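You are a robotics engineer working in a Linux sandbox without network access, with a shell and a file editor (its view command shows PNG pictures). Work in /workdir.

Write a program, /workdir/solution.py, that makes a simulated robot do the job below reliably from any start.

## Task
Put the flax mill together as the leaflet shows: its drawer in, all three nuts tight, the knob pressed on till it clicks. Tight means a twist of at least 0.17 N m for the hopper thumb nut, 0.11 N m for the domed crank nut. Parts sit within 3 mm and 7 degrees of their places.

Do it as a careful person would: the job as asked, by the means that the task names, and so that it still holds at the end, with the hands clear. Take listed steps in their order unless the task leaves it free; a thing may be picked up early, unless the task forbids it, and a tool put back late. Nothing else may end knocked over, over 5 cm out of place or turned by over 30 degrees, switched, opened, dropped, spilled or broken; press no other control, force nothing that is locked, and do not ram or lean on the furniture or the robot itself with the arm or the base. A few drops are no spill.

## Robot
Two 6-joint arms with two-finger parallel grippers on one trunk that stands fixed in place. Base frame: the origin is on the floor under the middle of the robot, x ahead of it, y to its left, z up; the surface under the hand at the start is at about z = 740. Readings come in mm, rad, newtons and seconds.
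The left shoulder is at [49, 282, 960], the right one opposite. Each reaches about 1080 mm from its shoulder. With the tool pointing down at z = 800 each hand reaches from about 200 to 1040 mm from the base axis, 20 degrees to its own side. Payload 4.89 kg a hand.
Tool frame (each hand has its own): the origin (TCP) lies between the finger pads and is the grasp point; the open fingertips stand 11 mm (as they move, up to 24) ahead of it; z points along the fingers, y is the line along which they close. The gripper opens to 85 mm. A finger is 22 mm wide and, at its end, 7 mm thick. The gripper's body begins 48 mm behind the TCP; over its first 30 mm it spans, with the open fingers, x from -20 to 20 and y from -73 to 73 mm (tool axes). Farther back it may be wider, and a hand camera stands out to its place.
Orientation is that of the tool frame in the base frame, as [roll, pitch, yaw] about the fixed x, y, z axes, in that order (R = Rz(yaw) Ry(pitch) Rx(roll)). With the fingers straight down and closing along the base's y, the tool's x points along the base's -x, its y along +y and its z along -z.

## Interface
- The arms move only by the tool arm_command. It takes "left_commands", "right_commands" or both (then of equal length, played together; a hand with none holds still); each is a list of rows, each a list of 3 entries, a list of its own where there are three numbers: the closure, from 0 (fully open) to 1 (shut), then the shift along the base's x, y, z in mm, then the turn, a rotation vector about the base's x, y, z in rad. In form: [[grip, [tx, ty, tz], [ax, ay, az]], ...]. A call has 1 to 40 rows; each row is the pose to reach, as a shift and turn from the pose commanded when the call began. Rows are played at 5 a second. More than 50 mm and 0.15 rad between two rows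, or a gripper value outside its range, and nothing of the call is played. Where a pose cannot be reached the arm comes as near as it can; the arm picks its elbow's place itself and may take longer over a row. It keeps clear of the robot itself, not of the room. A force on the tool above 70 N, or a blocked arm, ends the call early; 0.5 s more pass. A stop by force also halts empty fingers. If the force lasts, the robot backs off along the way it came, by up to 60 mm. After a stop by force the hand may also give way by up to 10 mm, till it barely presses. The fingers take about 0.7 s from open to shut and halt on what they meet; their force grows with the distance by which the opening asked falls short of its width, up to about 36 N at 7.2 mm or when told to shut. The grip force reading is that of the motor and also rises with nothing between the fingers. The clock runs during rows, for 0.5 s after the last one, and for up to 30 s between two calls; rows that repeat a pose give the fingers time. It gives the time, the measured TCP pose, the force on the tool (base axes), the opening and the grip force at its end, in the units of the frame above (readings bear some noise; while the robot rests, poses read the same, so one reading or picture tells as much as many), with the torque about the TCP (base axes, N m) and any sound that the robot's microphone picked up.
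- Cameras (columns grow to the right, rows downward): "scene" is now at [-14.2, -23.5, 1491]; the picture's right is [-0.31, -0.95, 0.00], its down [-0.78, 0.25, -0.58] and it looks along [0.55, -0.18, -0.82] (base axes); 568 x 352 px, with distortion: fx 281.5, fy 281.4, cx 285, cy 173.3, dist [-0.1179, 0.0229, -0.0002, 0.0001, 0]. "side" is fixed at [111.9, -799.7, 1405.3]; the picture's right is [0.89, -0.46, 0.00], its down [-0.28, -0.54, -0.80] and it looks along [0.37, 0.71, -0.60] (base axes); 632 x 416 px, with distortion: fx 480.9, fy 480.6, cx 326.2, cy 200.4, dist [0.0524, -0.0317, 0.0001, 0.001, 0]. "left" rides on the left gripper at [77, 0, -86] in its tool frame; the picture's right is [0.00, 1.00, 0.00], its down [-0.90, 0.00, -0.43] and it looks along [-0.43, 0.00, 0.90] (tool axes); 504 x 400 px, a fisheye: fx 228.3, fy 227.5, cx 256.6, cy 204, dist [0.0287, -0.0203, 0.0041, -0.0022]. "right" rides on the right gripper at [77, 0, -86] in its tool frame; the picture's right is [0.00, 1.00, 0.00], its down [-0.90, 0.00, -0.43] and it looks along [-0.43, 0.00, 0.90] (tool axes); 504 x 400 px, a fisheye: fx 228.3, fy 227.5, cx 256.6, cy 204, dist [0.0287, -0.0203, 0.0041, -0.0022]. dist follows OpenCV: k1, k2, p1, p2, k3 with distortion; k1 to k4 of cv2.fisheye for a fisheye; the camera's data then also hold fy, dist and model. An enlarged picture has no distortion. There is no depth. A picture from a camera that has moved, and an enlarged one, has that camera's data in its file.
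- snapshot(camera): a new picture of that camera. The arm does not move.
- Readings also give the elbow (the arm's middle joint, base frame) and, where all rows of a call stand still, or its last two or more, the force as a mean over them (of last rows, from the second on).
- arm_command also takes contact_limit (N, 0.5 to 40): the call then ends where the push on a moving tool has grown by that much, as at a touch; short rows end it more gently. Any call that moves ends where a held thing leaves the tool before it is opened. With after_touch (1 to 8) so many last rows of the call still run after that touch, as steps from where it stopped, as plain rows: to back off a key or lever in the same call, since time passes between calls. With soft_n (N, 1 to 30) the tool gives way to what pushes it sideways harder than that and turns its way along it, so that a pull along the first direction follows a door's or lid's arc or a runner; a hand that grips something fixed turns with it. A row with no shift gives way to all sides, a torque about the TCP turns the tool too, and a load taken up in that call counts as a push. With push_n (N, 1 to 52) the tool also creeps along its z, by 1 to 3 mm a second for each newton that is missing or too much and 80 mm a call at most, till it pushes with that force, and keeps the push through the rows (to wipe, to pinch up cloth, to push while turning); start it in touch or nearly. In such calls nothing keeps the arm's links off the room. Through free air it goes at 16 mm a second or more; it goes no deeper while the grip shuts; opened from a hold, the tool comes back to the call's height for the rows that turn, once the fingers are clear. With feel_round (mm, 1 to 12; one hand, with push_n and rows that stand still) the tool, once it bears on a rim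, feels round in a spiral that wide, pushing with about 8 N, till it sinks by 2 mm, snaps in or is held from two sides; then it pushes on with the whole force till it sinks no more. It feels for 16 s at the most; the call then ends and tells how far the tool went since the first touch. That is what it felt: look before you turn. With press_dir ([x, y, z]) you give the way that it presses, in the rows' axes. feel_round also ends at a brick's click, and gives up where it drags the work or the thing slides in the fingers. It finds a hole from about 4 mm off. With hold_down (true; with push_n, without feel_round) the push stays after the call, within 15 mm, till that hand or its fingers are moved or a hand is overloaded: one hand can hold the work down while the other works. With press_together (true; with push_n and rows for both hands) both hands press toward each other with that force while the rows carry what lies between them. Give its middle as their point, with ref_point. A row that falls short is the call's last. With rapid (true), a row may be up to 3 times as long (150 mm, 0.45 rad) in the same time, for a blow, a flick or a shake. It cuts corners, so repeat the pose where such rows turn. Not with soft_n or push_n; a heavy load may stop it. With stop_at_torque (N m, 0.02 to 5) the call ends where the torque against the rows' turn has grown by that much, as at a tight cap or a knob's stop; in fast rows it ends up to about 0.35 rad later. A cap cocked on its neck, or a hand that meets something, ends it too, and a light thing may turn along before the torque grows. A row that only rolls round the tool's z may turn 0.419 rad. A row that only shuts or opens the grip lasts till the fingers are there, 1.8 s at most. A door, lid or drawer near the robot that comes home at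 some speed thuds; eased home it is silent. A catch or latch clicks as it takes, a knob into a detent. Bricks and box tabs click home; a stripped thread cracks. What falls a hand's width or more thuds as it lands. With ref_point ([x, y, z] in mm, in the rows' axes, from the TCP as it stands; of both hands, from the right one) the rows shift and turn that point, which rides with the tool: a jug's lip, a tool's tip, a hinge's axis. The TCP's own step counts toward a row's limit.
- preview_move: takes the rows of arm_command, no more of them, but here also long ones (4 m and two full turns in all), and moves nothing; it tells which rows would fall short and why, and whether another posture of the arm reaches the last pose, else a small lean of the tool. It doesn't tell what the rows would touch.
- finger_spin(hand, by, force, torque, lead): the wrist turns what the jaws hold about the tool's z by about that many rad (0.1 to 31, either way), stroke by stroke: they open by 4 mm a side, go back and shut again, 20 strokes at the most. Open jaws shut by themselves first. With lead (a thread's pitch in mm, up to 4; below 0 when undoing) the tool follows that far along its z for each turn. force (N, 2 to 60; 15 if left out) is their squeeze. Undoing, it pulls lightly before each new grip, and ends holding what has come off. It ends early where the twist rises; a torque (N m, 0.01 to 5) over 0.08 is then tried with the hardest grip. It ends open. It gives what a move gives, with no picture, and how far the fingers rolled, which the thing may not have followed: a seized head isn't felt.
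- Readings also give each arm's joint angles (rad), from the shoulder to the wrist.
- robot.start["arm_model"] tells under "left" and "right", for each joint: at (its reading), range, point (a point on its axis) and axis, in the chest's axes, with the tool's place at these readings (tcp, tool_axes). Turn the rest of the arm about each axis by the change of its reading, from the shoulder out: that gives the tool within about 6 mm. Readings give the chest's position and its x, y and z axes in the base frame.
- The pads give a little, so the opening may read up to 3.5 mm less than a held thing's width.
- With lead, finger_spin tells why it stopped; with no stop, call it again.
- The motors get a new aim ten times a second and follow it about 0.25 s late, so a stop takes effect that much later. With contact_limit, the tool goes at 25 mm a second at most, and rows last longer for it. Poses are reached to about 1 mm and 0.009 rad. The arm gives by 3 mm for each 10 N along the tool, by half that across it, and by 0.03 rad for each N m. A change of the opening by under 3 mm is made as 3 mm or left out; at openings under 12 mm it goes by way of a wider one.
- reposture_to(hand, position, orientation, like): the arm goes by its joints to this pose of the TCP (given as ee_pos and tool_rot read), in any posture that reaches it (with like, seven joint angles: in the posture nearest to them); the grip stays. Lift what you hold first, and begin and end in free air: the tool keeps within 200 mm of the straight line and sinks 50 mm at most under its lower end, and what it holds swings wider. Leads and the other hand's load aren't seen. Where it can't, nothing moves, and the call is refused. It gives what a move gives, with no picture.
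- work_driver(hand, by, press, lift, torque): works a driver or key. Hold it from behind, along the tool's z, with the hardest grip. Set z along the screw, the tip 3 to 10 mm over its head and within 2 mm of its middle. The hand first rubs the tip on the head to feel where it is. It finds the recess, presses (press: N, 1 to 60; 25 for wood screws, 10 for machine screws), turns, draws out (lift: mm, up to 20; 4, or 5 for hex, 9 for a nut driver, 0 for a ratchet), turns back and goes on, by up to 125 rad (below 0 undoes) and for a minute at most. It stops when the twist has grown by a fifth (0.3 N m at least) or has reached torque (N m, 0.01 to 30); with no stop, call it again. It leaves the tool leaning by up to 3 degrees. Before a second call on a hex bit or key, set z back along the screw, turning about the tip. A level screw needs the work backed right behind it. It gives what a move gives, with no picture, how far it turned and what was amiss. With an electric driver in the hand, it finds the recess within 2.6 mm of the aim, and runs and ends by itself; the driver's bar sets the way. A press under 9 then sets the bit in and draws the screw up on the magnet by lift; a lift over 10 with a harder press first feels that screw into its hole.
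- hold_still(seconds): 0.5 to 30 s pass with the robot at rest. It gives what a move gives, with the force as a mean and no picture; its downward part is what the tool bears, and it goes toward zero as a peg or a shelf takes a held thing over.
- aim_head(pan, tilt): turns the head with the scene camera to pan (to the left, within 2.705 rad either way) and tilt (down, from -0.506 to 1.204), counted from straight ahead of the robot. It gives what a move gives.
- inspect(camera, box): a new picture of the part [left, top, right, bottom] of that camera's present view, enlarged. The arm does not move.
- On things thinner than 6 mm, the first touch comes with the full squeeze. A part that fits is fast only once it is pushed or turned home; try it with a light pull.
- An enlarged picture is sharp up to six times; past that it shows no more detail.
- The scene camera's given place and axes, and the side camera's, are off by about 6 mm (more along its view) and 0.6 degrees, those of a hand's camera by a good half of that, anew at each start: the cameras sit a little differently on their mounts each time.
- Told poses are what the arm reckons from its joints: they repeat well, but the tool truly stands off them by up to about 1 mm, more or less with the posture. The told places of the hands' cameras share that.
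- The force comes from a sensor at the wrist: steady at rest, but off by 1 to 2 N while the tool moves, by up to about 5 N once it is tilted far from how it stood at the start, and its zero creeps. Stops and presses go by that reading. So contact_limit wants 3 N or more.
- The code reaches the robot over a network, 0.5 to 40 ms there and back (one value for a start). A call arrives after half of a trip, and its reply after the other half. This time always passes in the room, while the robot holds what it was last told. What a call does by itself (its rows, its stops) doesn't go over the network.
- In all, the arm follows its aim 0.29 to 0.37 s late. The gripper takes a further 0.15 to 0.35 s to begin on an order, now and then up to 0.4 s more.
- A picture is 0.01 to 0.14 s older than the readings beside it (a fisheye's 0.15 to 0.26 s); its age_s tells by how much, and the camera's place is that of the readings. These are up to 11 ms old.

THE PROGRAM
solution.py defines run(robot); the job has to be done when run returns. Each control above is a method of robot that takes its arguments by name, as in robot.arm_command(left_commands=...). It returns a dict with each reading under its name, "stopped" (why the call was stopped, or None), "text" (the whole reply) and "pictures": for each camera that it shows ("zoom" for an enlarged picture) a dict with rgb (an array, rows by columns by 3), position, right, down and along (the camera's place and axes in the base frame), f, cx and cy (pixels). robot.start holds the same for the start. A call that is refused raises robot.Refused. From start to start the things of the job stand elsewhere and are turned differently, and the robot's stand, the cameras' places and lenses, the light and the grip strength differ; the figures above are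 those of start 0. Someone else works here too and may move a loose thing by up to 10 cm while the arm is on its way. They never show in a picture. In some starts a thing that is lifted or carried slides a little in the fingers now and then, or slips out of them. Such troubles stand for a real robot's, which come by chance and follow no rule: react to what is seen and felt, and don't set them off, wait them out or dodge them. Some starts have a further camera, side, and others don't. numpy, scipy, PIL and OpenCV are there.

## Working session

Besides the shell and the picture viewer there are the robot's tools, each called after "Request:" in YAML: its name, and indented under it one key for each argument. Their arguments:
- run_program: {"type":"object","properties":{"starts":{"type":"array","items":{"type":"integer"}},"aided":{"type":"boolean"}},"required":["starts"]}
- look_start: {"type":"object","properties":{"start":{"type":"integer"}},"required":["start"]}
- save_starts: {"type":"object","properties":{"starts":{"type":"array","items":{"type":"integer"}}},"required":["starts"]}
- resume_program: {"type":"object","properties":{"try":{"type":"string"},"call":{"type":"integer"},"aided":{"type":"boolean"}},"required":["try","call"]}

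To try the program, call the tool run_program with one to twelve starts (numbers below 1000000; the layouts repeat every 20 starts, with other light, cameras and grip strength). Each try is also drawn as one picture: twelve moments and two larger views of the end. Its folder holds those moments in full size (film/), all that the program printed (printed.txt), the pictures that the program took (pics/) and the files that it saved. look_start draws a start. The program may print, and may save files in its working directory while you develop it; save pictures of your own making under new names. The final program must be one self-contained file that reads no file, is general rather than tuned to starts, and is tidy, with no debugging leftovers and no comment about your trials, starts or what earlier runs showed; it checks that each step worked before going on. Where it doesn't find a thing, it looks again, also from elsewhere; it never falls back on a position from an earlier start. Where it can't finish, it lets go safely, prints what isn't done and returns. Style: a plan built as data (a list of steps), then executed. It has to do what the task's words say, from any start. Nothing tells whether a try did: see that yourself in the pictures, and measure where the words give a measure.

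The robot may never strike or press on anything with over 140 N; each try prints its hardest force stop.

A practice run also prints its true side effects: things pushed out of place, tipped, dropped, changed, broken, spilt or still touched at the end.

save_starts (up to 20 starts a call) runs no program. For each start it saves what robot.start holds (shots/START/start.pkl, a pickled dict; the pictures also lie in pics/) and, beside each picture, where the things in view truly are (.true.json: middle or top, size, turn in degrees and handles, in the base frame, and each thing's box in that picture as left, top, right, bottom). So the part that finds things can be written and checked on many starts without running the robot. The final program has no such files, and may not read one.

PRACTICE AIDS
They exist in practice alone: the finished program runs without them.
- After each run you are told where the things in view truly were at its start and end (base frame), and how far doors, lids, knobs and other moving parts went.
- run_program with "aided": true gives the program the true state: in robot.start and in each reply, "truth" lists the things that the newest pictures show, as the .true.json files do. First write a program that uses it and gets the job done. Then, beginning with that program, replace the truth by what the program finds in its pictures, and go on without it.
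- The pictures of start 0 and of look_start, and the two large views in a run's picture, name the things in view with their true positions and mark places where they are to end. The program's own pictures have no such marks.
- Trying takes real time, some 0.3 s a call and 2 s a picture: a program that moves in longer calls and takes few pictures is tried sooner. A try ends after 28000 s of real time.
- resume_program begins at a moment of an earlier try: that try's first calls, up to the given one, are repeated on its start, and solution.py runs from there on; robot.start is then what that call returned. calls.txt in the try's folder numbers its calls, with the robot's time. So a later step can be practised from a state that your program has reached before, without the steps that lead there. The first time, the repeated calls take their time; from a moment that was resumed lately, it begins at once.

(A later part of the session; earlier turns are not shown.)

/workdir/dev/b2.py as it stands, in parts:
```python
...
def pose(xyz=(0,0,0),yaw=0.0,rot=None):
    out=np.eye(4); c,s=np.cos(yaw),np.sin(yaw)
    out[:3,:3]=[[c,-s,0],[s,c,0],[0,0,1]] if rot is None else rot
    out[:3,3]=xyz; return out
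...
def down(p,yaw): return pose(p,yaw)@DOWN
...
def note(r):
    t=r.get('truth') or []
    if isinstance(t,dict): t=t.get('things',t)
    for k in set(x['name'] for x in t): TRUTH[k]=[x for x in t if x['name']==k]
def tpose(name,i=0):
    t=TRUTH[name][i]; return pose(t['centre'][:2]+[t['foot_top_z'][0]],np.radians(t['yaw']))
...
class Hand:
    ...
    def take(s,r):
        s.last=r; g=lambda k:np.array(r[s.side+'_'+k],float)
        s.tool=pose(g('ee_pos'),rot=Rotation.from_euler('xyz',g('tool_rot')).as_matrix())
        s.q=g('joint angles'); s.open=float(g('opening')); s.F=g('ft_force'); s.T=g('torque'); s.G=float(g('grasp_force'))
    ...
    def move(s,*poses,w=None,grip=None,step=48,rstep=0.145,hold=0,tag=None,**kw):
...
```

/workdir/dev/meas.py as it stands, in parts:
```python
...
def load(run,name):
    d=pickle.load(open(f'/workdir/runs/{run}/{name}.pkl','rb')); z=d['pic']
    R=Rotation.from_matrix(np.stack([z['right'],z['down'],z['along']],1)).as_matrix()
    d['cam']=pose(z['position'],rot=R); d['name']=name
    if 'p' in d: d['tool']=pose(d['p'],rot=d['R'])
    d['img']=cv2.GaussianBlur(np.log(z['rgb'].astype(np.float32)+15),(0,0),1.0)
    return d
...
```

Request:
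resume_program:
  try: "015_start3"
  call: 207
  aided: true

```text
start 3: the program ran to its end; ended at 346 s after 32 calls; force stops 0; side effects: none; picture: runs/016_start3/film.png
truly, at the start (base frame, mm): mill body middle [584.0, -66.0, 789.0], turned -98.0 degrees; burr ring middle [377.0, -25.0, 751.0], turned -154.0 degrees; burr spindle middle [679.0, -52.0, 792.0], turned 14.0 degrees; mill hopper middle [616.0, 140.0, 766.0], turned -110.0 degrees; flanged bush middle [504.0, -216.0, 751.0], turned 20.0 degrees; hopper cover middle [388.0, -147.0, 744.0], turned -82.0 degrees; spacer collar middle [513.0, -338.0, 745.0], turned 176.0 degrees; mill crank middle [381.0, -348.0, 752.0], turned 85.0 degrees; meal drawer middle [460.0, 212.0, 761.0], turned -176.0 degrees; hopper thumb nut middle [679.0, -178.0, 747.0], turned 75.0 degrees; hopper thumb nut middle [623.0, -258.0, 747.0], turned 70.0 degrees; domed crank nut middle [545.0, -233.0, 749.0], turned 1.0 degrees; crank knob middle [596.0, -311.0, 756.0], turned 165.0 degrees; leaflet middle [850.0, -72.0, 873.0], turned -87.0 degrees
truly, at the end (base frame, mm): mill body middle [597.0, -67.0, 789.0], turned -97.0 degrees; mill hopper middle [597.0, -68.0, 846.0], turned -98.0 degrees; hopper cover middle [597.0, -68.0, 876.0], turned -98.0 degrees; spacer collar middle [596.0, -69.0, 888.0], turned 175.0 degrees; mill crank middle [575.0, -100.0, 903.0], turned -124.0 degrees; meal drawer middle [578.0, -64.0, 773.0], turned -97.0 degrees; hopper thumb nut middle [679.0, -178.0, 747.0], turned 75.0 degrees; hopper thumb nut middle [623.0, -258.0, 747.0], turned 70.0 degrees; domed crank nut middle [595.0, -69.0, 911.0], turned -95.0 degrees; crank knob middle [555.0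, -131.0, 912.0], turned 161.0 degrees; leaflet middle [850.0, -72.0, 873.0], turned -87.0 degrees
       knob [554.0, -131.0, 910.0] y161 t8 z[891.0, 929.0] | crank [575.0, -100.0, 901.0] y-123 t8 z[882.0, 920.0]
touch        t=320.9 [ 552.8 -133.1  950. ] yaw -33.1 tilt [-0.24  0.05] open 0.0 G 36.5 F [ 0.5 -0.8  0.4] T [ 0.07  0.04 -0.01] ["stopped in row 1 (right hand): the force on the tool changed by as much as was asked; the commanded pose now lies on the row's line, as far along as the tool got"]
[ 553.  -132.8  949.5] [-0.3 -1.2  2.1] []
[ 553. -133.  949.] [-0.4 -1.2  3.2] []
[ 552.9 -133.4  948.2] [-0.6 -1.9  5.1] []
[ 553.  -133.2  947.8] [-1.5 -2.9  5.9] []
[ 553.1 -133.7  947. ] [-1.1 -2.1  7.3] []
[ 553.4 -133.3  946.6] [-1.6 -2.7  7.9] []
[ 553.7 -133.5  946.2] [-1.  -2.6  9.5] []
[ 553.2 -133.6  945.3] [-2.  -4.5 12.3] []
[ 553.5 -134.1  944.8] [-2.3 -3.1 12.2] []
[ 552.8 -133.7  944.2] [-2.4 -4.3 14.7] []
[ 552.4 -134.9  943.5] [-3.9 -6.5 15.4] ['heard: snap']
       knob [555.0, -132.0, 903.0] y161 t12 z[883.0, 922.0] | crank [575.0, -101.0, 898.0] y-123 t13 z[876.0, 921.0]
up           t=331.8 [ 552.5 -133.3  976.2] yaw -33.1 tilt [-0.16  0.07] open 0.0 G 35.9 F [ 0.2 -0.3 -1.1] T [ 0.05 -0.01 -0.02] []
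       knob [555.0, -131.0, 909.0] y161 t8 z[890.0, 927.0] | crank [575.0, -100.0, 901.0] y-123 t8 z[882.0, 920.0]
grip         t=336.8 [ 555.6 -130.9  931.3] yaw -33.1 tilt [ 0.08 -0.09] open 28.3 G 44.9 F [-0.5 -0.9 -0.2] T [ 0.03 -0.06  0.01] []
[ 555.5 -131.   933. ] [-0.1 -0.2 -1.4] []
[ 555.7 -130.9  934.7] [ 0.1 -0.3 -1.4] []
[ 555.5 -130.9  936.5] [ 0.5  0.7 -2.2] []
[ 555.6 -130.6  938. ] [ 0.2  0.8 -3. ] []
[ 555.8 -130.3  940.9] [ 0.9  0.4 -2.7] []
[ 555.8 -130.1  942.2] [ 0.6  0.4 -3.2] []
[ 555.9 -130.2  944.4] [-0.3  0.4 -3.4] []
[ 556.  -130.2  946.5] [ 0.2  0.5 -3.2] []
       knob [555.0, -130.0, 924.0] y161 t1 z[907.0, 941.0] | crank [575.0, -100.0, 912.0] y-124 t1 z[898.0, 925.0]
       knob [555.0, -131.0, 912.0] y161 t5 z[895.0, 930.0] | crank [575.0, -100.0, 903.0] y-124 t5 z[886.0, 919.0]
```

```bash
nproc; ps aux --sort=-%cpu | head -5 | cut -c1-200
```

```text
2
USER       PID %CPU %MEM    VSZ   RSS TTY      STAT START   TIME COMMAND
root         1  0.2  0.3  67232 14676 ?        S<Ll 02:09   0:12 /process_api --firecracker-init --addr 0.0.0.0:2024 --max-ws-buffer-size 32768 --block-local-connections --log-vsock-port 5002 --contro
root      2379  0.1  0.0      0     0 ?        I    03:25   0:00 [kdamond.0]
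root      2104  0.0  0.0      0     0 ?        I    03:10   0:00 [kworker/0:2-events]
```

```bash
cd /workdir; python3 - <<'EOF'
import pickle,numpy as np
from scipy.spatial.transform import Rotation
for n in ('ring_pre','ring_after'):
    d=pickle.load(open(f'runs/007_start3/{n}.pkl','rb')); z=d['pic']; print({k:v for k,v in z.items() if k!='rgb'}); print(d['R'].T@np.stack([z['right'],z['down'],z['along']],1))
EOF
cat > dev/e15.py <<'EOF'
def shot(H,name,box):
    r=H.r.inspect(camera=H.side,box=[int(b) for b in box]); z=r['pictures']['zoom']; note(r)
    pickle.dump({'pic':z,'p':H.tool[:3,3],'R':H.tool[:3,:3],'open':H.open,'side':H.side,'truth':r.get('truth')},open(name+'.pkl','wb'))
def run(robot):
    note(robot.start); L,R=Hand(robot,'left'),Hand(robot,'right')
    for H,y in ((L,250),(R,-230)):
        H.move(down([570,y,1190],0),hold=1,tag='survey')
    for H in (L,R):
        H.take(R.last)
        shot(H,H.side+'_wide',[106,0,406,280])
        for i,(u,v) in enumerate(((126,0),(246,0),(126,120),(246,120))): shot(H,H.side+'_tile%d'%i,[u,v,u+140,v+140])
    B=tpose('mill body')
    for H,O in ((L,R),(R,L)):
        O.move(down([420,420 if O is L else -420,1100],0))
        for i,(y,h,dx) in enumerate(((0,215,30),(1.5,160,20),(-1.5,160,20))):
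            H.move(down([B[0,3],B[1,3],740+h],y)@pose([-dx,0,0]),hold=1); shot(H,H.side+'_cal%d'%i,[256-100,190-100,256+100,190+100])
        H.move(down([B[0,3],B[1,3],1050],0))
EOF
cat dev/b2.py dev/e15.py > solution.py
```

```text
{'position': array([343.5,  44.8, 903.7]), 'right': array([ 0.9006,  0.4347, -0.0039]), 'down': array([ 0.3944, -0.8132,  0.4279]), 'along': array([ 0.1828, -0.387 , -0.9038]), 'f': 631.6, 'cx': 254.0, 'cy': 132.6, 'age_s': 0.223}
[[ 1.48295856e-03 -9.02932370e-01 -4.29797481e-01]
 [ 1.00002730e+00  6.42635070e-04  2.08873763e-03]
 [-1.68982983e-03 -4.29717037e-01  9.02944651e-01]]
{'position': array([520.4, -56.9, 992.2]), 'right': array([ 1.240e-01,  9.923e-01, -5.000e-04]), 'down': array([ 0.8959, -0.1117,  0.4299]), 'along': array([ 0.4265, -0.0537, -0.9028]), 'f': 765.3, 'cx': 254.2, 'cy': 209.9, 'age_s': 0.209}
[[ 2.74873653e-04 -9.02836336e-01 -4.29867259e-01]
 [ 1.00001714e+00 -1.84835001e-04  1.15550157e-03]
 [-1.09268159e-03 -4.29900251e-01  9.02799305e-01]]
```

Request:
run_program:
  starts: [0,7,10,13,17,19]
  aided: true

```text
start 0: the program ran to its end; ended at 36 s after 28 calls; force stops 0; side effects: none; picture: runs/017_start0/film.png
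truly, at the start (base frame, mm): mill body middle [581.0, -113.0, 789.0], turned 111.0 degrees; burr ring middle [439.0, -100.0, 751.0], turned 149.0 degrees; burr spindle middle [714.0, 131.0, 792.0], turned 139.0 degrees; mill hopper middle [624.0, 77.0, 766.0], turned -89.0 degrees; flanged bush middle [409.0, -244.0, 751.0], turned -62.0 degrees; hopper cover middle [448.0, -457.0, 744.0], turned -62.0 degrees; spacer collar middle [401.0, 0.0, 745.0], turned 43.0 degrees; mill crank middle [639.0, -258.0, 752.0], turned -149.0 degrees; meal drawer middle [482.0, 165.0, 761.0], turned -62.0 degrees; hopper thumb nut middle [518.0, 19.0, 747.0], turned -58.0 degrees; hopper thumb nut middle [551.0, -262.0, 747.0], turned -152.0 degrees; domed crank nut middle [489.0, -350.0, 749.0], turned -130.0 degrees; crank knob middle [676.0, -381.0, 756.0], turned 52.0 degrees
truly, at the end (base frame, mm): mill body middle [581.0, -113.0, 789.0], turned 111.0 degrees; burr ring middle [439.0, -100.0, 751.0], turned 149.0 degrees; burr spindle middle [714.0, 131.0, 792.0], turned 139.0 degrees; mill hopper middle [624.0, 77.0, 766.0], turned -89.0 degrees; flanged bush middle [409.0, -244.0, 751.0], turned -62.0 degrees; hopper cover middle [448.0, -457.0, 744.0], turned -62.0 degrees; spacer collar middle [401.0, 0.0, 745.0], turned 43.0 degrees; mill crank middle [639.0, -258.0, 752.0], turned -149.0 degrees; meal drawer middle [482.0, 165.0, 761.0], turned -62.0 degrees; hopper thumb nut middle [518.0, 19.0, 747.0], turned -58.0 degrees; hopper thumb nut middle [551.0, -262.0, 747.0], turned -152.0 degrees; domed crank nut middle [489.0, -350.0, 749.0], turned -130.0 degrees; crank knob middle [676.0, -381.0, 756.0], turned 52.0 degrees; leaflet middle [864.0, -156.0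, 873.0], turned -90.0 degrees
survey       t=1.9 [ 570.   249.9 1190. ] yaw -0.0 tilt [0.11 0.02] open 85.2 G 0.0 F [ 0.8  0.1 -0.2] T [-0.01  0.12 -0.01] []
survey       t=3.5 [ 570.3 -229.7 1189.8] yaw 0.0 tilt [-0.11  0.03] open 85.2 G 0.1 F [-0.1 -0.6  0. ] T [ 0.1  -0.02  0.  ] []

start 7: the program ran to its end; ended at 35 s after 28 calls; force stops 0; side effects: none; picture: runs/017_start7/film.png
truly, at the start (base frame, mm): mill body middle [514.0, -50.0, 789.0], turned 95.0 degrees; burr ring middle [260.0, 188.0, 751.0], turned 162.0 degrees; burr spindle middle [369.0, 39.0, 792.0], turned -159.0 degrees; mill hopper middle [425.0, 181.0, 766.0], turned -99.0 degrees; flanged bush middle [363.0, -255.0, 751.0], turned -13.0 degrees; hopper cover middle [451.0, -302.0, 744.0], turned 7.0 degrees; spacer collar middle [254.0, -192.0, 745.0], turned 88.0 degrees; mill crank middle [548.0, 210.0, 752.0], turned -48.0 degrees; meal drawer middle [273.0, 366.0, 761.0], turned -175.0 degrees; hopper thumb nut middle [371.0, -151.0, 747.0], turned -29.0 degrees; hopper thumb nut middle [520.0, 137.0, 747.0], turned -15.0 degrees; domed crank nut middle [477.0, -176.0, 749.0], turned 35.0 degrees; crank knob middle [344.0, -17.0, 756.0], turned -156.0 degrees; leaflet middle [743.0, 64.0, 873.0], turned -91.0 degrees
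truly, at the end (base frame, mm): mill body middle [514.0, -50.0, 789.0], turned 95.0 degrees; burr ring middle [260.0, 188.0, 751.0], turned 162.0 degrees; burr spindle middle [369.0, 39.0, 792.0], turned -159.0 degrees; mill hopper middle [425.0, 181.0, 766.0], turned -99.0 degrees; flanged bush middle [363.0, -255.0, 751.0], turned -13.0 degrees; hopper cover middle [451.0, -302.0, 744.0], turned 7.0 degrees; spacer collar middle [254.0, -192.0, 745.0], turned 88.0 degrees; mill crank middle [548.0, 210.0, 752.0], turned -48.0 degrees; meal drawer middle [273.0, 366.0, 761.0], turned -175.0 degrees; hopper thumb nut middle [371.0, -151.0, 747.0], turned -29.0 degrees; hopper thumb nut middle [520.0, 137.0, 747.0], turned -15.0 degrees; domed crank nut middle [477.0, -176.0, 749.0], turned 35.0 degrees; crank knob middle [344.0, -17.0, 756.0], turned -156.0 degrees; leaflet middle [743.0, 64.0, 873.0], turned -91.0 degrees
survey       t=1.7 [ 569.2  249.9 1190.1] yaw 0.1 tilt [ 0.   -0.09] open 85.2 G 0.0 F [ 0.1 -0.4 -0.3] T [0.05 0.03 0.  ] []
survey       t=3.1 [ 569.5 -230.  1190.2] yaw 0.1 tilt [ 0.   -0.09] open 85.2 G 0.0 F [ 0.1 -0.5 -0.3] T [0.06 0.   0.  ] []

start 10: the program ran to its end; ended at 36 s after 28 calls; force stops 0; side effects: none; picture: runs/017_start10/film.png
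truly, at the start (base frame, mm): mill body middle [550.0, -42.0, 789.0], turned 39.0 degrees; burr ring middle [378.0, -29.0, 751.0], turned 179.0 degrees; burr spindle middle [389.0, 116.0, 792.0], turned 170.0 degrees; mill hopper middle [577.0, 218.0, 766.0], turned -77.0 degrees; flanged bush middle [664.0, -208.0, 751.0], turned 61.0 degrees; hopper cover middle [350.0, -114.0, 744.0], turned 0.0 degrees; spacer collar middle [453.0, -236.0, 745.0], turned 159.0 degrees; mill crank middle [328.0, 37.0, 752.0], turned -165.0 degrees; meal drawer middle [447.0, 293.0, 761.0], turned 105.0 degrees; hopper thumb nut middle [551.0, 89.0, 747.0], turned -162.0 degrees; hopper thumb nut middle [614.0, -171.0, 747.0], turned 169.0 degrees; domed crank nut middle [542.0, -232.0, 749.0], turned 1.0 degrees; crank knob middle [290.0, -44.0, 756.0], turned 37.0 degrees; leaflet middle [807.0, -120.0, 873.0], turned -93.0 degrees
truly, at the end (base frame, mm): mill body middle [550.0, -42.0, 789.0], turned 39.0 degrees; burr ring middle [378.0, -29.0, 751.0], turned 179.0 degrees; burr spindle middle [389.0, 116.0, 792.0], turned 170.0 degrees; mill hopper middle [577.0, 218.0, 766.0], turned -77.0 degrees; flanged bush middle [664.0, -208.0, 751.0], turned 61.0 degrees; hopper cover middle [350.0, -114.0, 744.0], turned 0.0 degrees; spacer collar middle [453.0, -236.0, 745.0], turned 159.0 degrees; mill crank middle [328.0, 37.0, 752.0], turned -165.0 degrees; meal drawer middle [447.0, 293.0, 761.0], turned 105.0 degrees; hopper thumb nut middle [551.0, 89.0, 747.0], turned -162.0 degrees; hopper thumb nut middle [614.0, -171.0, 747.0], turned 169.0 degrees; domed crank nut middle [542.0, -232.0, 749.0], turned 1.0 degrees; crank knob middle [290.0, -44.0, 756.0], turned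 37.0 degrees; leaflet middle [807.0, -120.0, 873.0], turned -93.0 degrees
survey       t=1.6 [ 569.3  250.  1190.4] yaw 0.0 tilt [ 0.11 -0.03] open 85.3 G 0.1 F [-0.4  0.2 -0.3] T [-0.02 -0.06  0.02] []
survey       t=3.3 [ 570.  -229.6 1190.1] yaw -0.0 tilt [0.   0.03] open 85.3 G 0.1 F [-0.2  0.1 -0.3] T [-0.01 -0.01  0.01] []

start 13: the program ran to its end; ended at 36 s after 28 calls; force stops 0; side effects: none; picture: runs/017_start13/film.png
truly, at the start (base frame, mm): mill body middle [566.0, 18.0, 789.0], turned -169.0 degrees; burr ring middle [420.0, 150.0, 751.0], turned 86.0 degrees; burr spindle middle [447.0, 260.0, 792.0], turned -66.0 degrees; mill hopper middle [551.0, 274.0, 766.0], turned -106.0 degrees; flanged bush middle [337.0, 153.0, 751.0], turned -91.0 degrees; hopper cover middle [406.0, -49.0, 744.0], turned -15.0 degrees; spacer collar middle [508.0, 157.0, 745.0], turned -153.0 degrees; mill crank middle [690.0, -156.0, 752.0], turned 83.0 degrees; meal drawer middle [591.0, 499.0, 761.0], turned 125.0 degrees; hopper thumb nut middle [400.0, -263.0, 747.0], turned -94.0 degrees; hopper thumb nut middle [585.0, 137.0, 747.0], turned 22.0 degrees; domed crank nut middle [445.0, -191.0, 749.0], turned -53.0 degrees; crank knob middle [520.0, -213.0, 756.0], turned 92.0 degrees; leaflet middle [809.0, 158.0, 873.0], turned -96.0 degrees
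truly, at the end (base frame, mm): mill body middle [566.0, 18.0, 789.0], turned -169.0 degrees; burr ring middle [420.0, 150.0, 751.0], turned 86.0 degrees; burr spindle middle [447.0, 260.0, 792.0], turned -66.0 degrees; mill hopper middle [551.0, 274.0, 766.0], turned -106.0 degrees; flanged bush middle [337.0, 153.0, 751.0], turned -91.0 degrees; hopper cover middle [406.0, -49.0, 744.0], turned -15.0 degrees; spacer collar middle [508.0, 157.0, 745.0], turned -153.0 degrees; mill crank middle [690.0, -156.0, 752.0], turned 83.0 degrees; meal drawer middle [591.0, 499.0, 761.0], turned 125.0 degrees; hopper thumb nut middle [400.0, -263.0, 747.0], turned -94.0 degrees; hopper thumb nut middle [585.0, 137.0, 747.0], turned 22.0 degrees; domed crank nut middle [445.0, -191.0, 749.0], turned -53.0 degrees; crank knob middle [520.0, -213.0, 756.0], turned 92.0 degrees; leaflet middle [809.0, 158.0, 873.0], turned -96.0 degrees
survey       t=1.5 [ 570.   249.5 1189.5] yaw -0.0 tilt [-0.   -0.03] open 85.0 G 0.1 F [ 0.1  0.3 -0.8] T [-0.05  0.04  0.  ] []
survey       t=3.4 [ 569.9 -230.2 1189.9] yaw -0.0 tilt [0.   0.02] open 85.0 G 0.1 F [-0.2  0.6  0.8] T [-0.09 -0.03  0.01] []

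start 17: the program ran to its end; ended at 36 s after 28 calls; force stops 0; side effects: none; picture: runs/017_start17/film.png
truly, at the start (base frame, mm): mill body middle [578.0, -45.0, 789.0], turned 93.0 degrees; burr ring middle [717.0, 79.0, 751.0], turned -97.0 degrees; burr spindle middle [509.0, 71.0, 792.0], turned 104.0 degrees; mill hopper middle [643.0, 208.0, 766.0], turned -103.0 degrees; flanged bush middle [594.0, -358.0, 751.0], turned -138.0 degrees; hopper cover middle [568.0, -213.0, 744.0], turned -110.0 degrees; spacer collar middle [391.0, -26.0, 745.0], turned -120.0 degrees; mill crank middle [440.0, -2.0, 752.0], turned 95.0 degrees; meal drawer middle [401.0, 277.0, 761.0], turned 8.0 degrees; hopper thumb nut middle [555.0, 119.0, 747.0], turned -15.0 degrees; hopper thumb nut middle [403.0, -186.0, 747.0], turned -119.0 degrees; domed crank nut middle [401.0, -271.0, 749.0], turned 16.0 degrees; crank knob middle [474.0, -201.0, 756.0], turned 87.0 degrees; leaflet middle [866.0, 54.0, 873.0], turned -91.0 degrees
truly, at the end (base frame, mm): mill body middle [578.0, -45.0, 789.0], turned 93.0 degrees; burr ring middle [717.0, 79.0, 751.0], turned -97.0 degrees; burr spindle middle [509.0, 71.0, 792.0], turned 104.0 degrees; mill hopper middle [643.0, 208.0, 766.0], turned -103.0 degrees; flanged bush middle [594.0, -358.0, 751.0], turned -138.0 degrees; hopper cover middle [568.0, -213.0, 744.0], turned -110.0 degrees; spacer collar middle [391.0, -26.0, 745.0], turned -120.0 degrees; mill crank middle [440.0, -2.0, 752.0], turned 95.0 degrees; meal drawer middle [401.0, 277.0, 761.0], turned 8.0 degrees; hopper thumb nut middle [555.0, 119.0, 747.0], turned -15.0 degrees; hopper thumb nut middle [403.0, -186.0, 747.0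], turned -119.0 degrees; domed crank nut middle [401.0, -271.0, 749.0], turned 16.0 degrees; crank knob middle [474.0, -201.0, 756.0], turned 87.0 degrees; leaflet middle [866.0, 54.0, 873.0], turned -91.0 degrees
survey       t=1.6 [ 569.9  249.8 1189.9] yaw 0.0 tilt [-0.    0.03] open 85.3 G 0.0 F [-0.3 -0.1 -0.5] T [ 0.01 -0.05 -0.01] []
survey       t=3.3 [ 570.2 -229.6 1190.3] yaw 0.0 tilt [-0.    0.02] open 85.3 G 0.1 F [-0.2  0.  -0.1] T [ 0.01 -0.05  0.  ] []

start 19: the program ran to its end; ended at 35 s after 28 calls; force stops 0; side effects: none; picture: runs/017_start19/film.png
truly, at the start (base frame, mm): mill body middle [365.0, 181.0, 789.0], turned 172.0 degrees; burr ring middle [606.0, 64.0, 751.0], turned -58.0 degrees; burr spindle middle [440.0, 32.0, 792.0], turned -147.0 degrees; mill hopper middle [520.0, 323.0, 766.0], turned -89.0 degrees; flanged bush middle [461.0, -109.0, 751.0], turned -79.0 degrees; hopper cover middle [365.0, -217.0, 744.0], turned -125.0 degrees; spacer collar middle [593.0, -128.0, 745.0], turned 59.0 degrees; mill crank middle [333.0, 17.0, 752.0], turned 103.0 degrees; meal drawer middle [389.0, 323.0, 761.0], turned 109.0 degrees; hopper thumb nut middle [418.0, -127.0, 747.0], turned -19.0 degrees; hopper thumb nut middle [593.0, -236.0, 747.0], turned -122.0 degrees; domed crank nut middle [488.0, -37.0, 749.0], turned -146.0 degrees; crank knob middle [519.0, 47.0, 756.0], turned -99.0 degrees; leaflet middle [808.0, 11.0, 873.0], turned -89.0 degrees
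truly, at the end (base frame, mm): mill body middle [365.0, 181.0, 789.0], turned 172.0 degrees; burr ring middle [606.0, 64.0, 751.0], turned -58.0 degrees; burr spindle middle [440.0, 32.0, 792.0], turned -147.0 degrees; mill hopper middle [520.0, 323.0, 766.0], turned -89.0 degrees; flanged bush middle [461.0, -109.0, 751.0], turned -79.0 degrees; hopper cover middle [365.0, -217.0, 744.0], turned -125.0 degrees; spacer collar middle [593.0, -128.0, 745.0], turned 59.0 degrees; mill crank middle [333.0, 17.0, 752.0], turned 103.0 degrees; meal drawer middle [389.0, 323.0, 761.0], turned 109.0 degrees; hopper thumb nut middle [418.0, -127.0, 747.0], turned -19.0 degrees; hopper thumb nut middle [593.0, -236.0, 747.0], turned -122.0 degrees; domed crank nut middle [488.0, -37.0, 749.0], turned -146.0 degrees; crank knob middle [519.0, 47.0, 756.0], turned -99.0 degrees
survey       t=1.3 [ 569.7  249.7 1190.1] yaw -0.0 tilt [-0.   -0.02] open 85.1 G 0.0 F [ 0.5  0.7 -0.3] T [-0.08  0.08 -0.01] []
survey       t=3.2 [ 569.9 -230.5 1189.9] yaw -0.0 tilt [ 0.11 -0.03] open 85.1 G 0.0 F [ 0.2 -0.4 -0.6] T [ 0.05  0.04 -0.01] []
```

```bash
ls /workdir/runs
```

```text
002_start1
003_start1
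004_start3
005_start3
006_start3
007_start3
008_start3
009_start3
010_start3
011_start3
012_start3
013_start3
014_start3
015_start3
016_start3
017_start0
017_start10
017_start13
017_start17
017_start19
017_start7
```

```bash
cd /workdir; cat > dev/sheet.py <<'EOF'
import sys,pickle
from PIL import Image, ImageDraw
out=sys.argv[1]; cols=int(sys.argv[2]); sc=float(sys.argv[3]); fs=sys.argv[4:]
ims=[Image.fromarray(pickle.load(open(f,'rb'))['pic']['rgb']) if f.endswith('pkl') else Image.open(f).convert('RGB') for f in fs]
ims=[m.resize((int(m.size[0]*sc),int(m.size[1]*sc)),Image.LANCZOS) for m in ims]
w=max(m.size[0] for m in ims); h=max(m.size[1] for m in ims)
im=Image.new('RGB',(cols*w,((len(ims)+cols-1)//cols)*h))
for i,m in enumerate(ims):
    ImageDraw.Draw(m).text((4,2),'/'.join(fs[i].split('/')[-2:]),fill=(255,255,0))
    im.paste(m,((i%cols)*w,(i//cols)*h))
im.save(out)
EOF
python3 dev/sheet.py pics/m1.png 4 0.95 runs/017_start*/*_wide.pkl; python3 -c "
import pickle
for n in ('wide','tile0','tile3'):
    z=pickle.load(open('runs/017_start0/left_%s.pkl'%n,'rb'))['pic']; print(z['rgb'].shape,z['f'],z['cx'],z['cy'],z['along'])
"
```

```text
(504, 504, 3) 215.1 253.5 380.6 [ 4.303e-01 -3.000e-04 -9.027e-01]
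(504, 504, 3) 421.6 439.4 625.5 [ 4.303e-01 -3.000e-04 -9.027e-01]
(504, 504, 3) 707.1 34.1 305.9 [ 4.303e-01 -3.000e-04 -9.027e-01]
```

View /workdir/pics/m1.png

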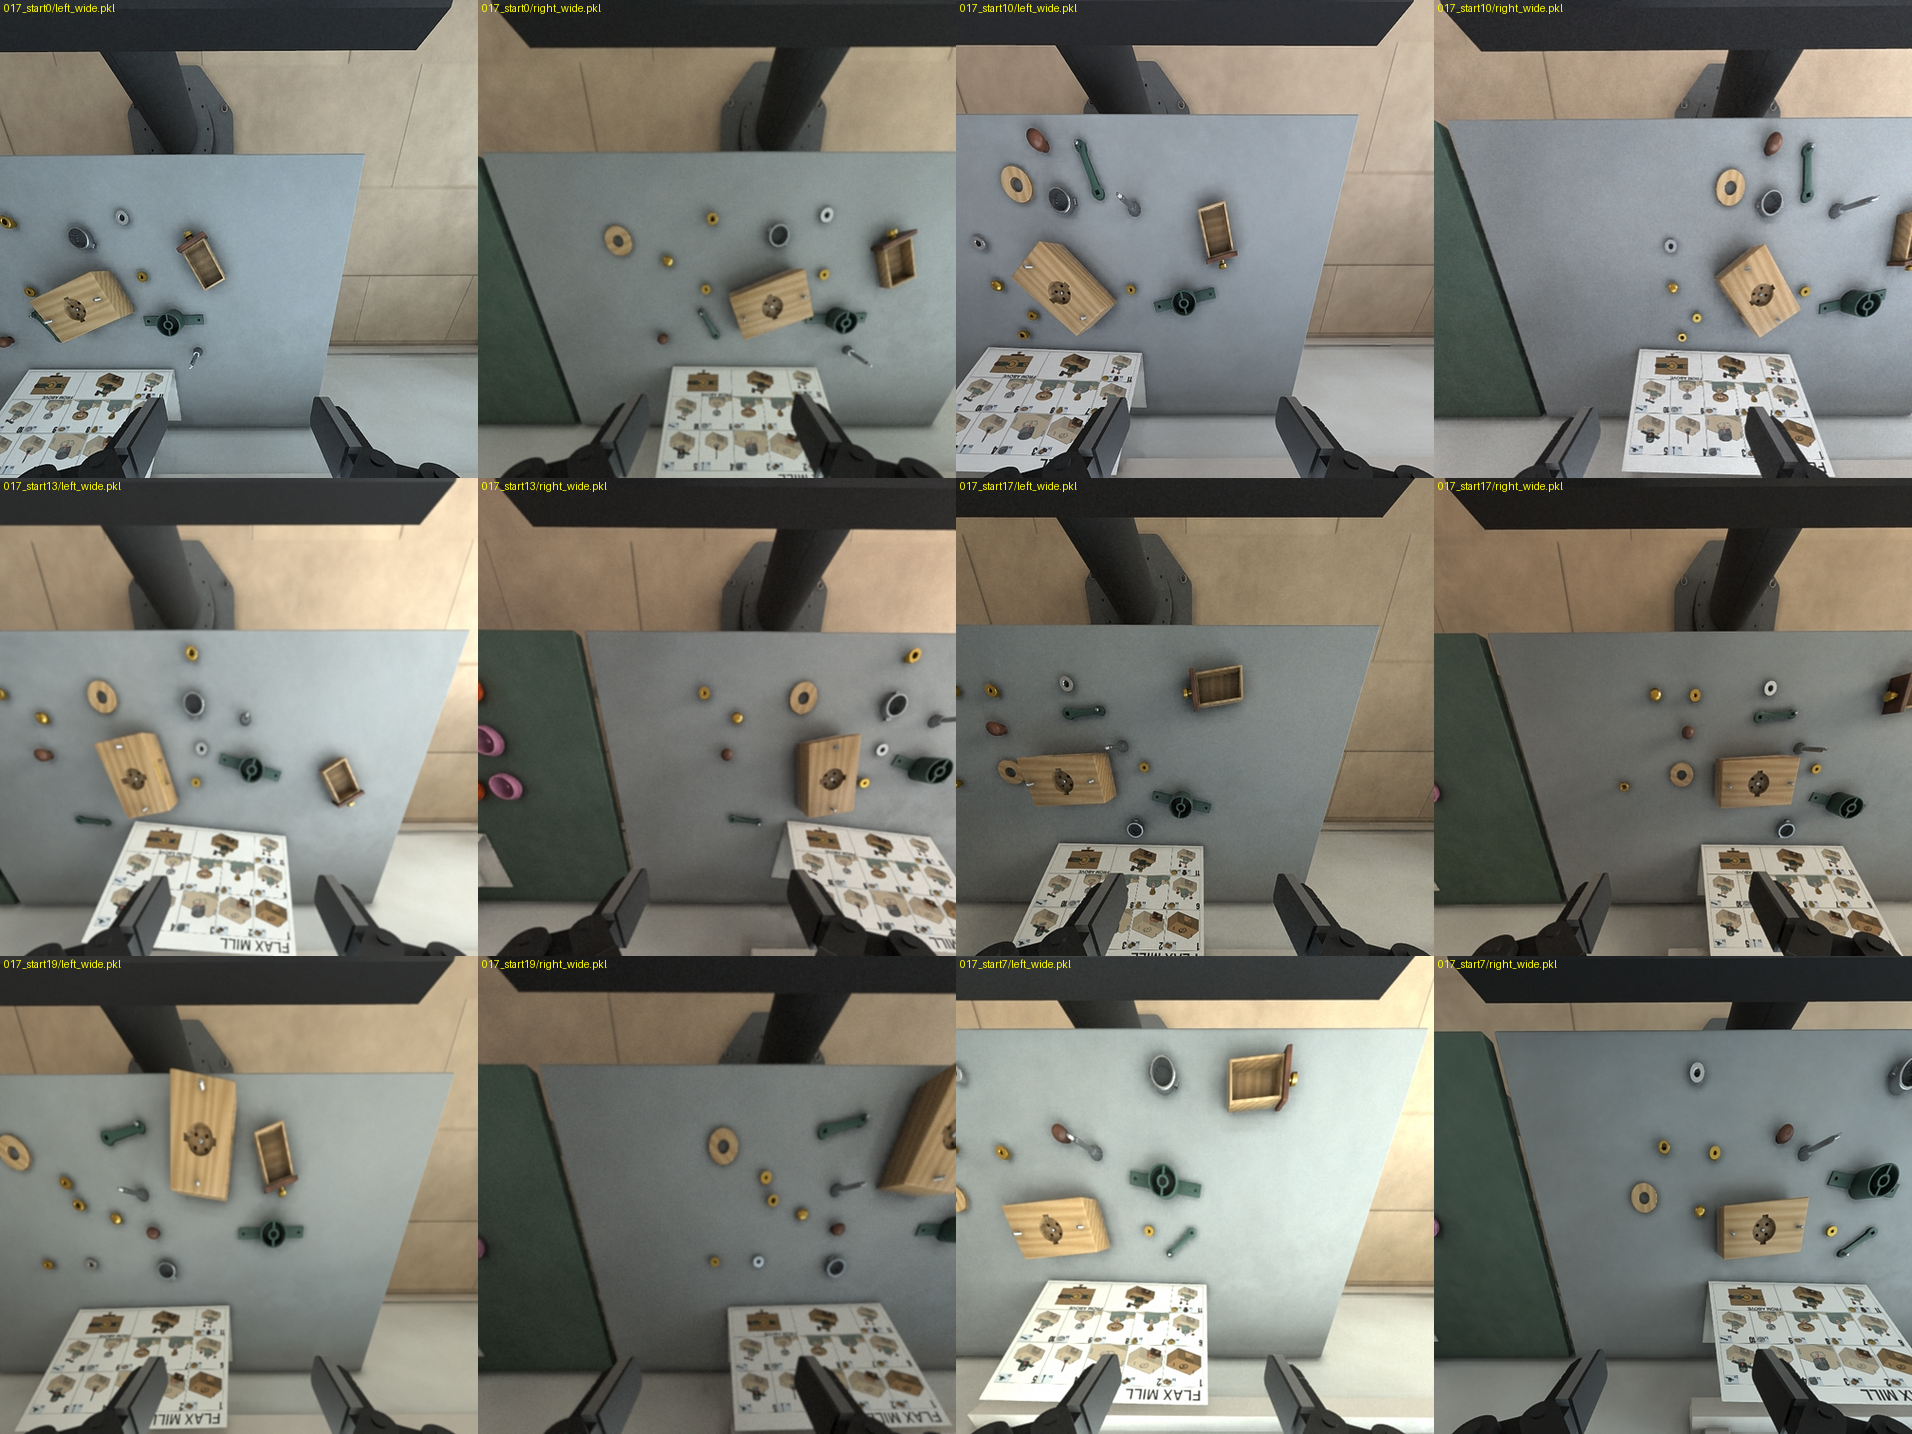

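```bash
cd /workdir; python3 dev/sheet.py pics/m1.png 4 0.95 runs/017_start19/*_tile?.pkl runs/017_start19/left_cal[01].pkl runs/017_start13/right_cal[12].pkl
```

```text
(no output)
```

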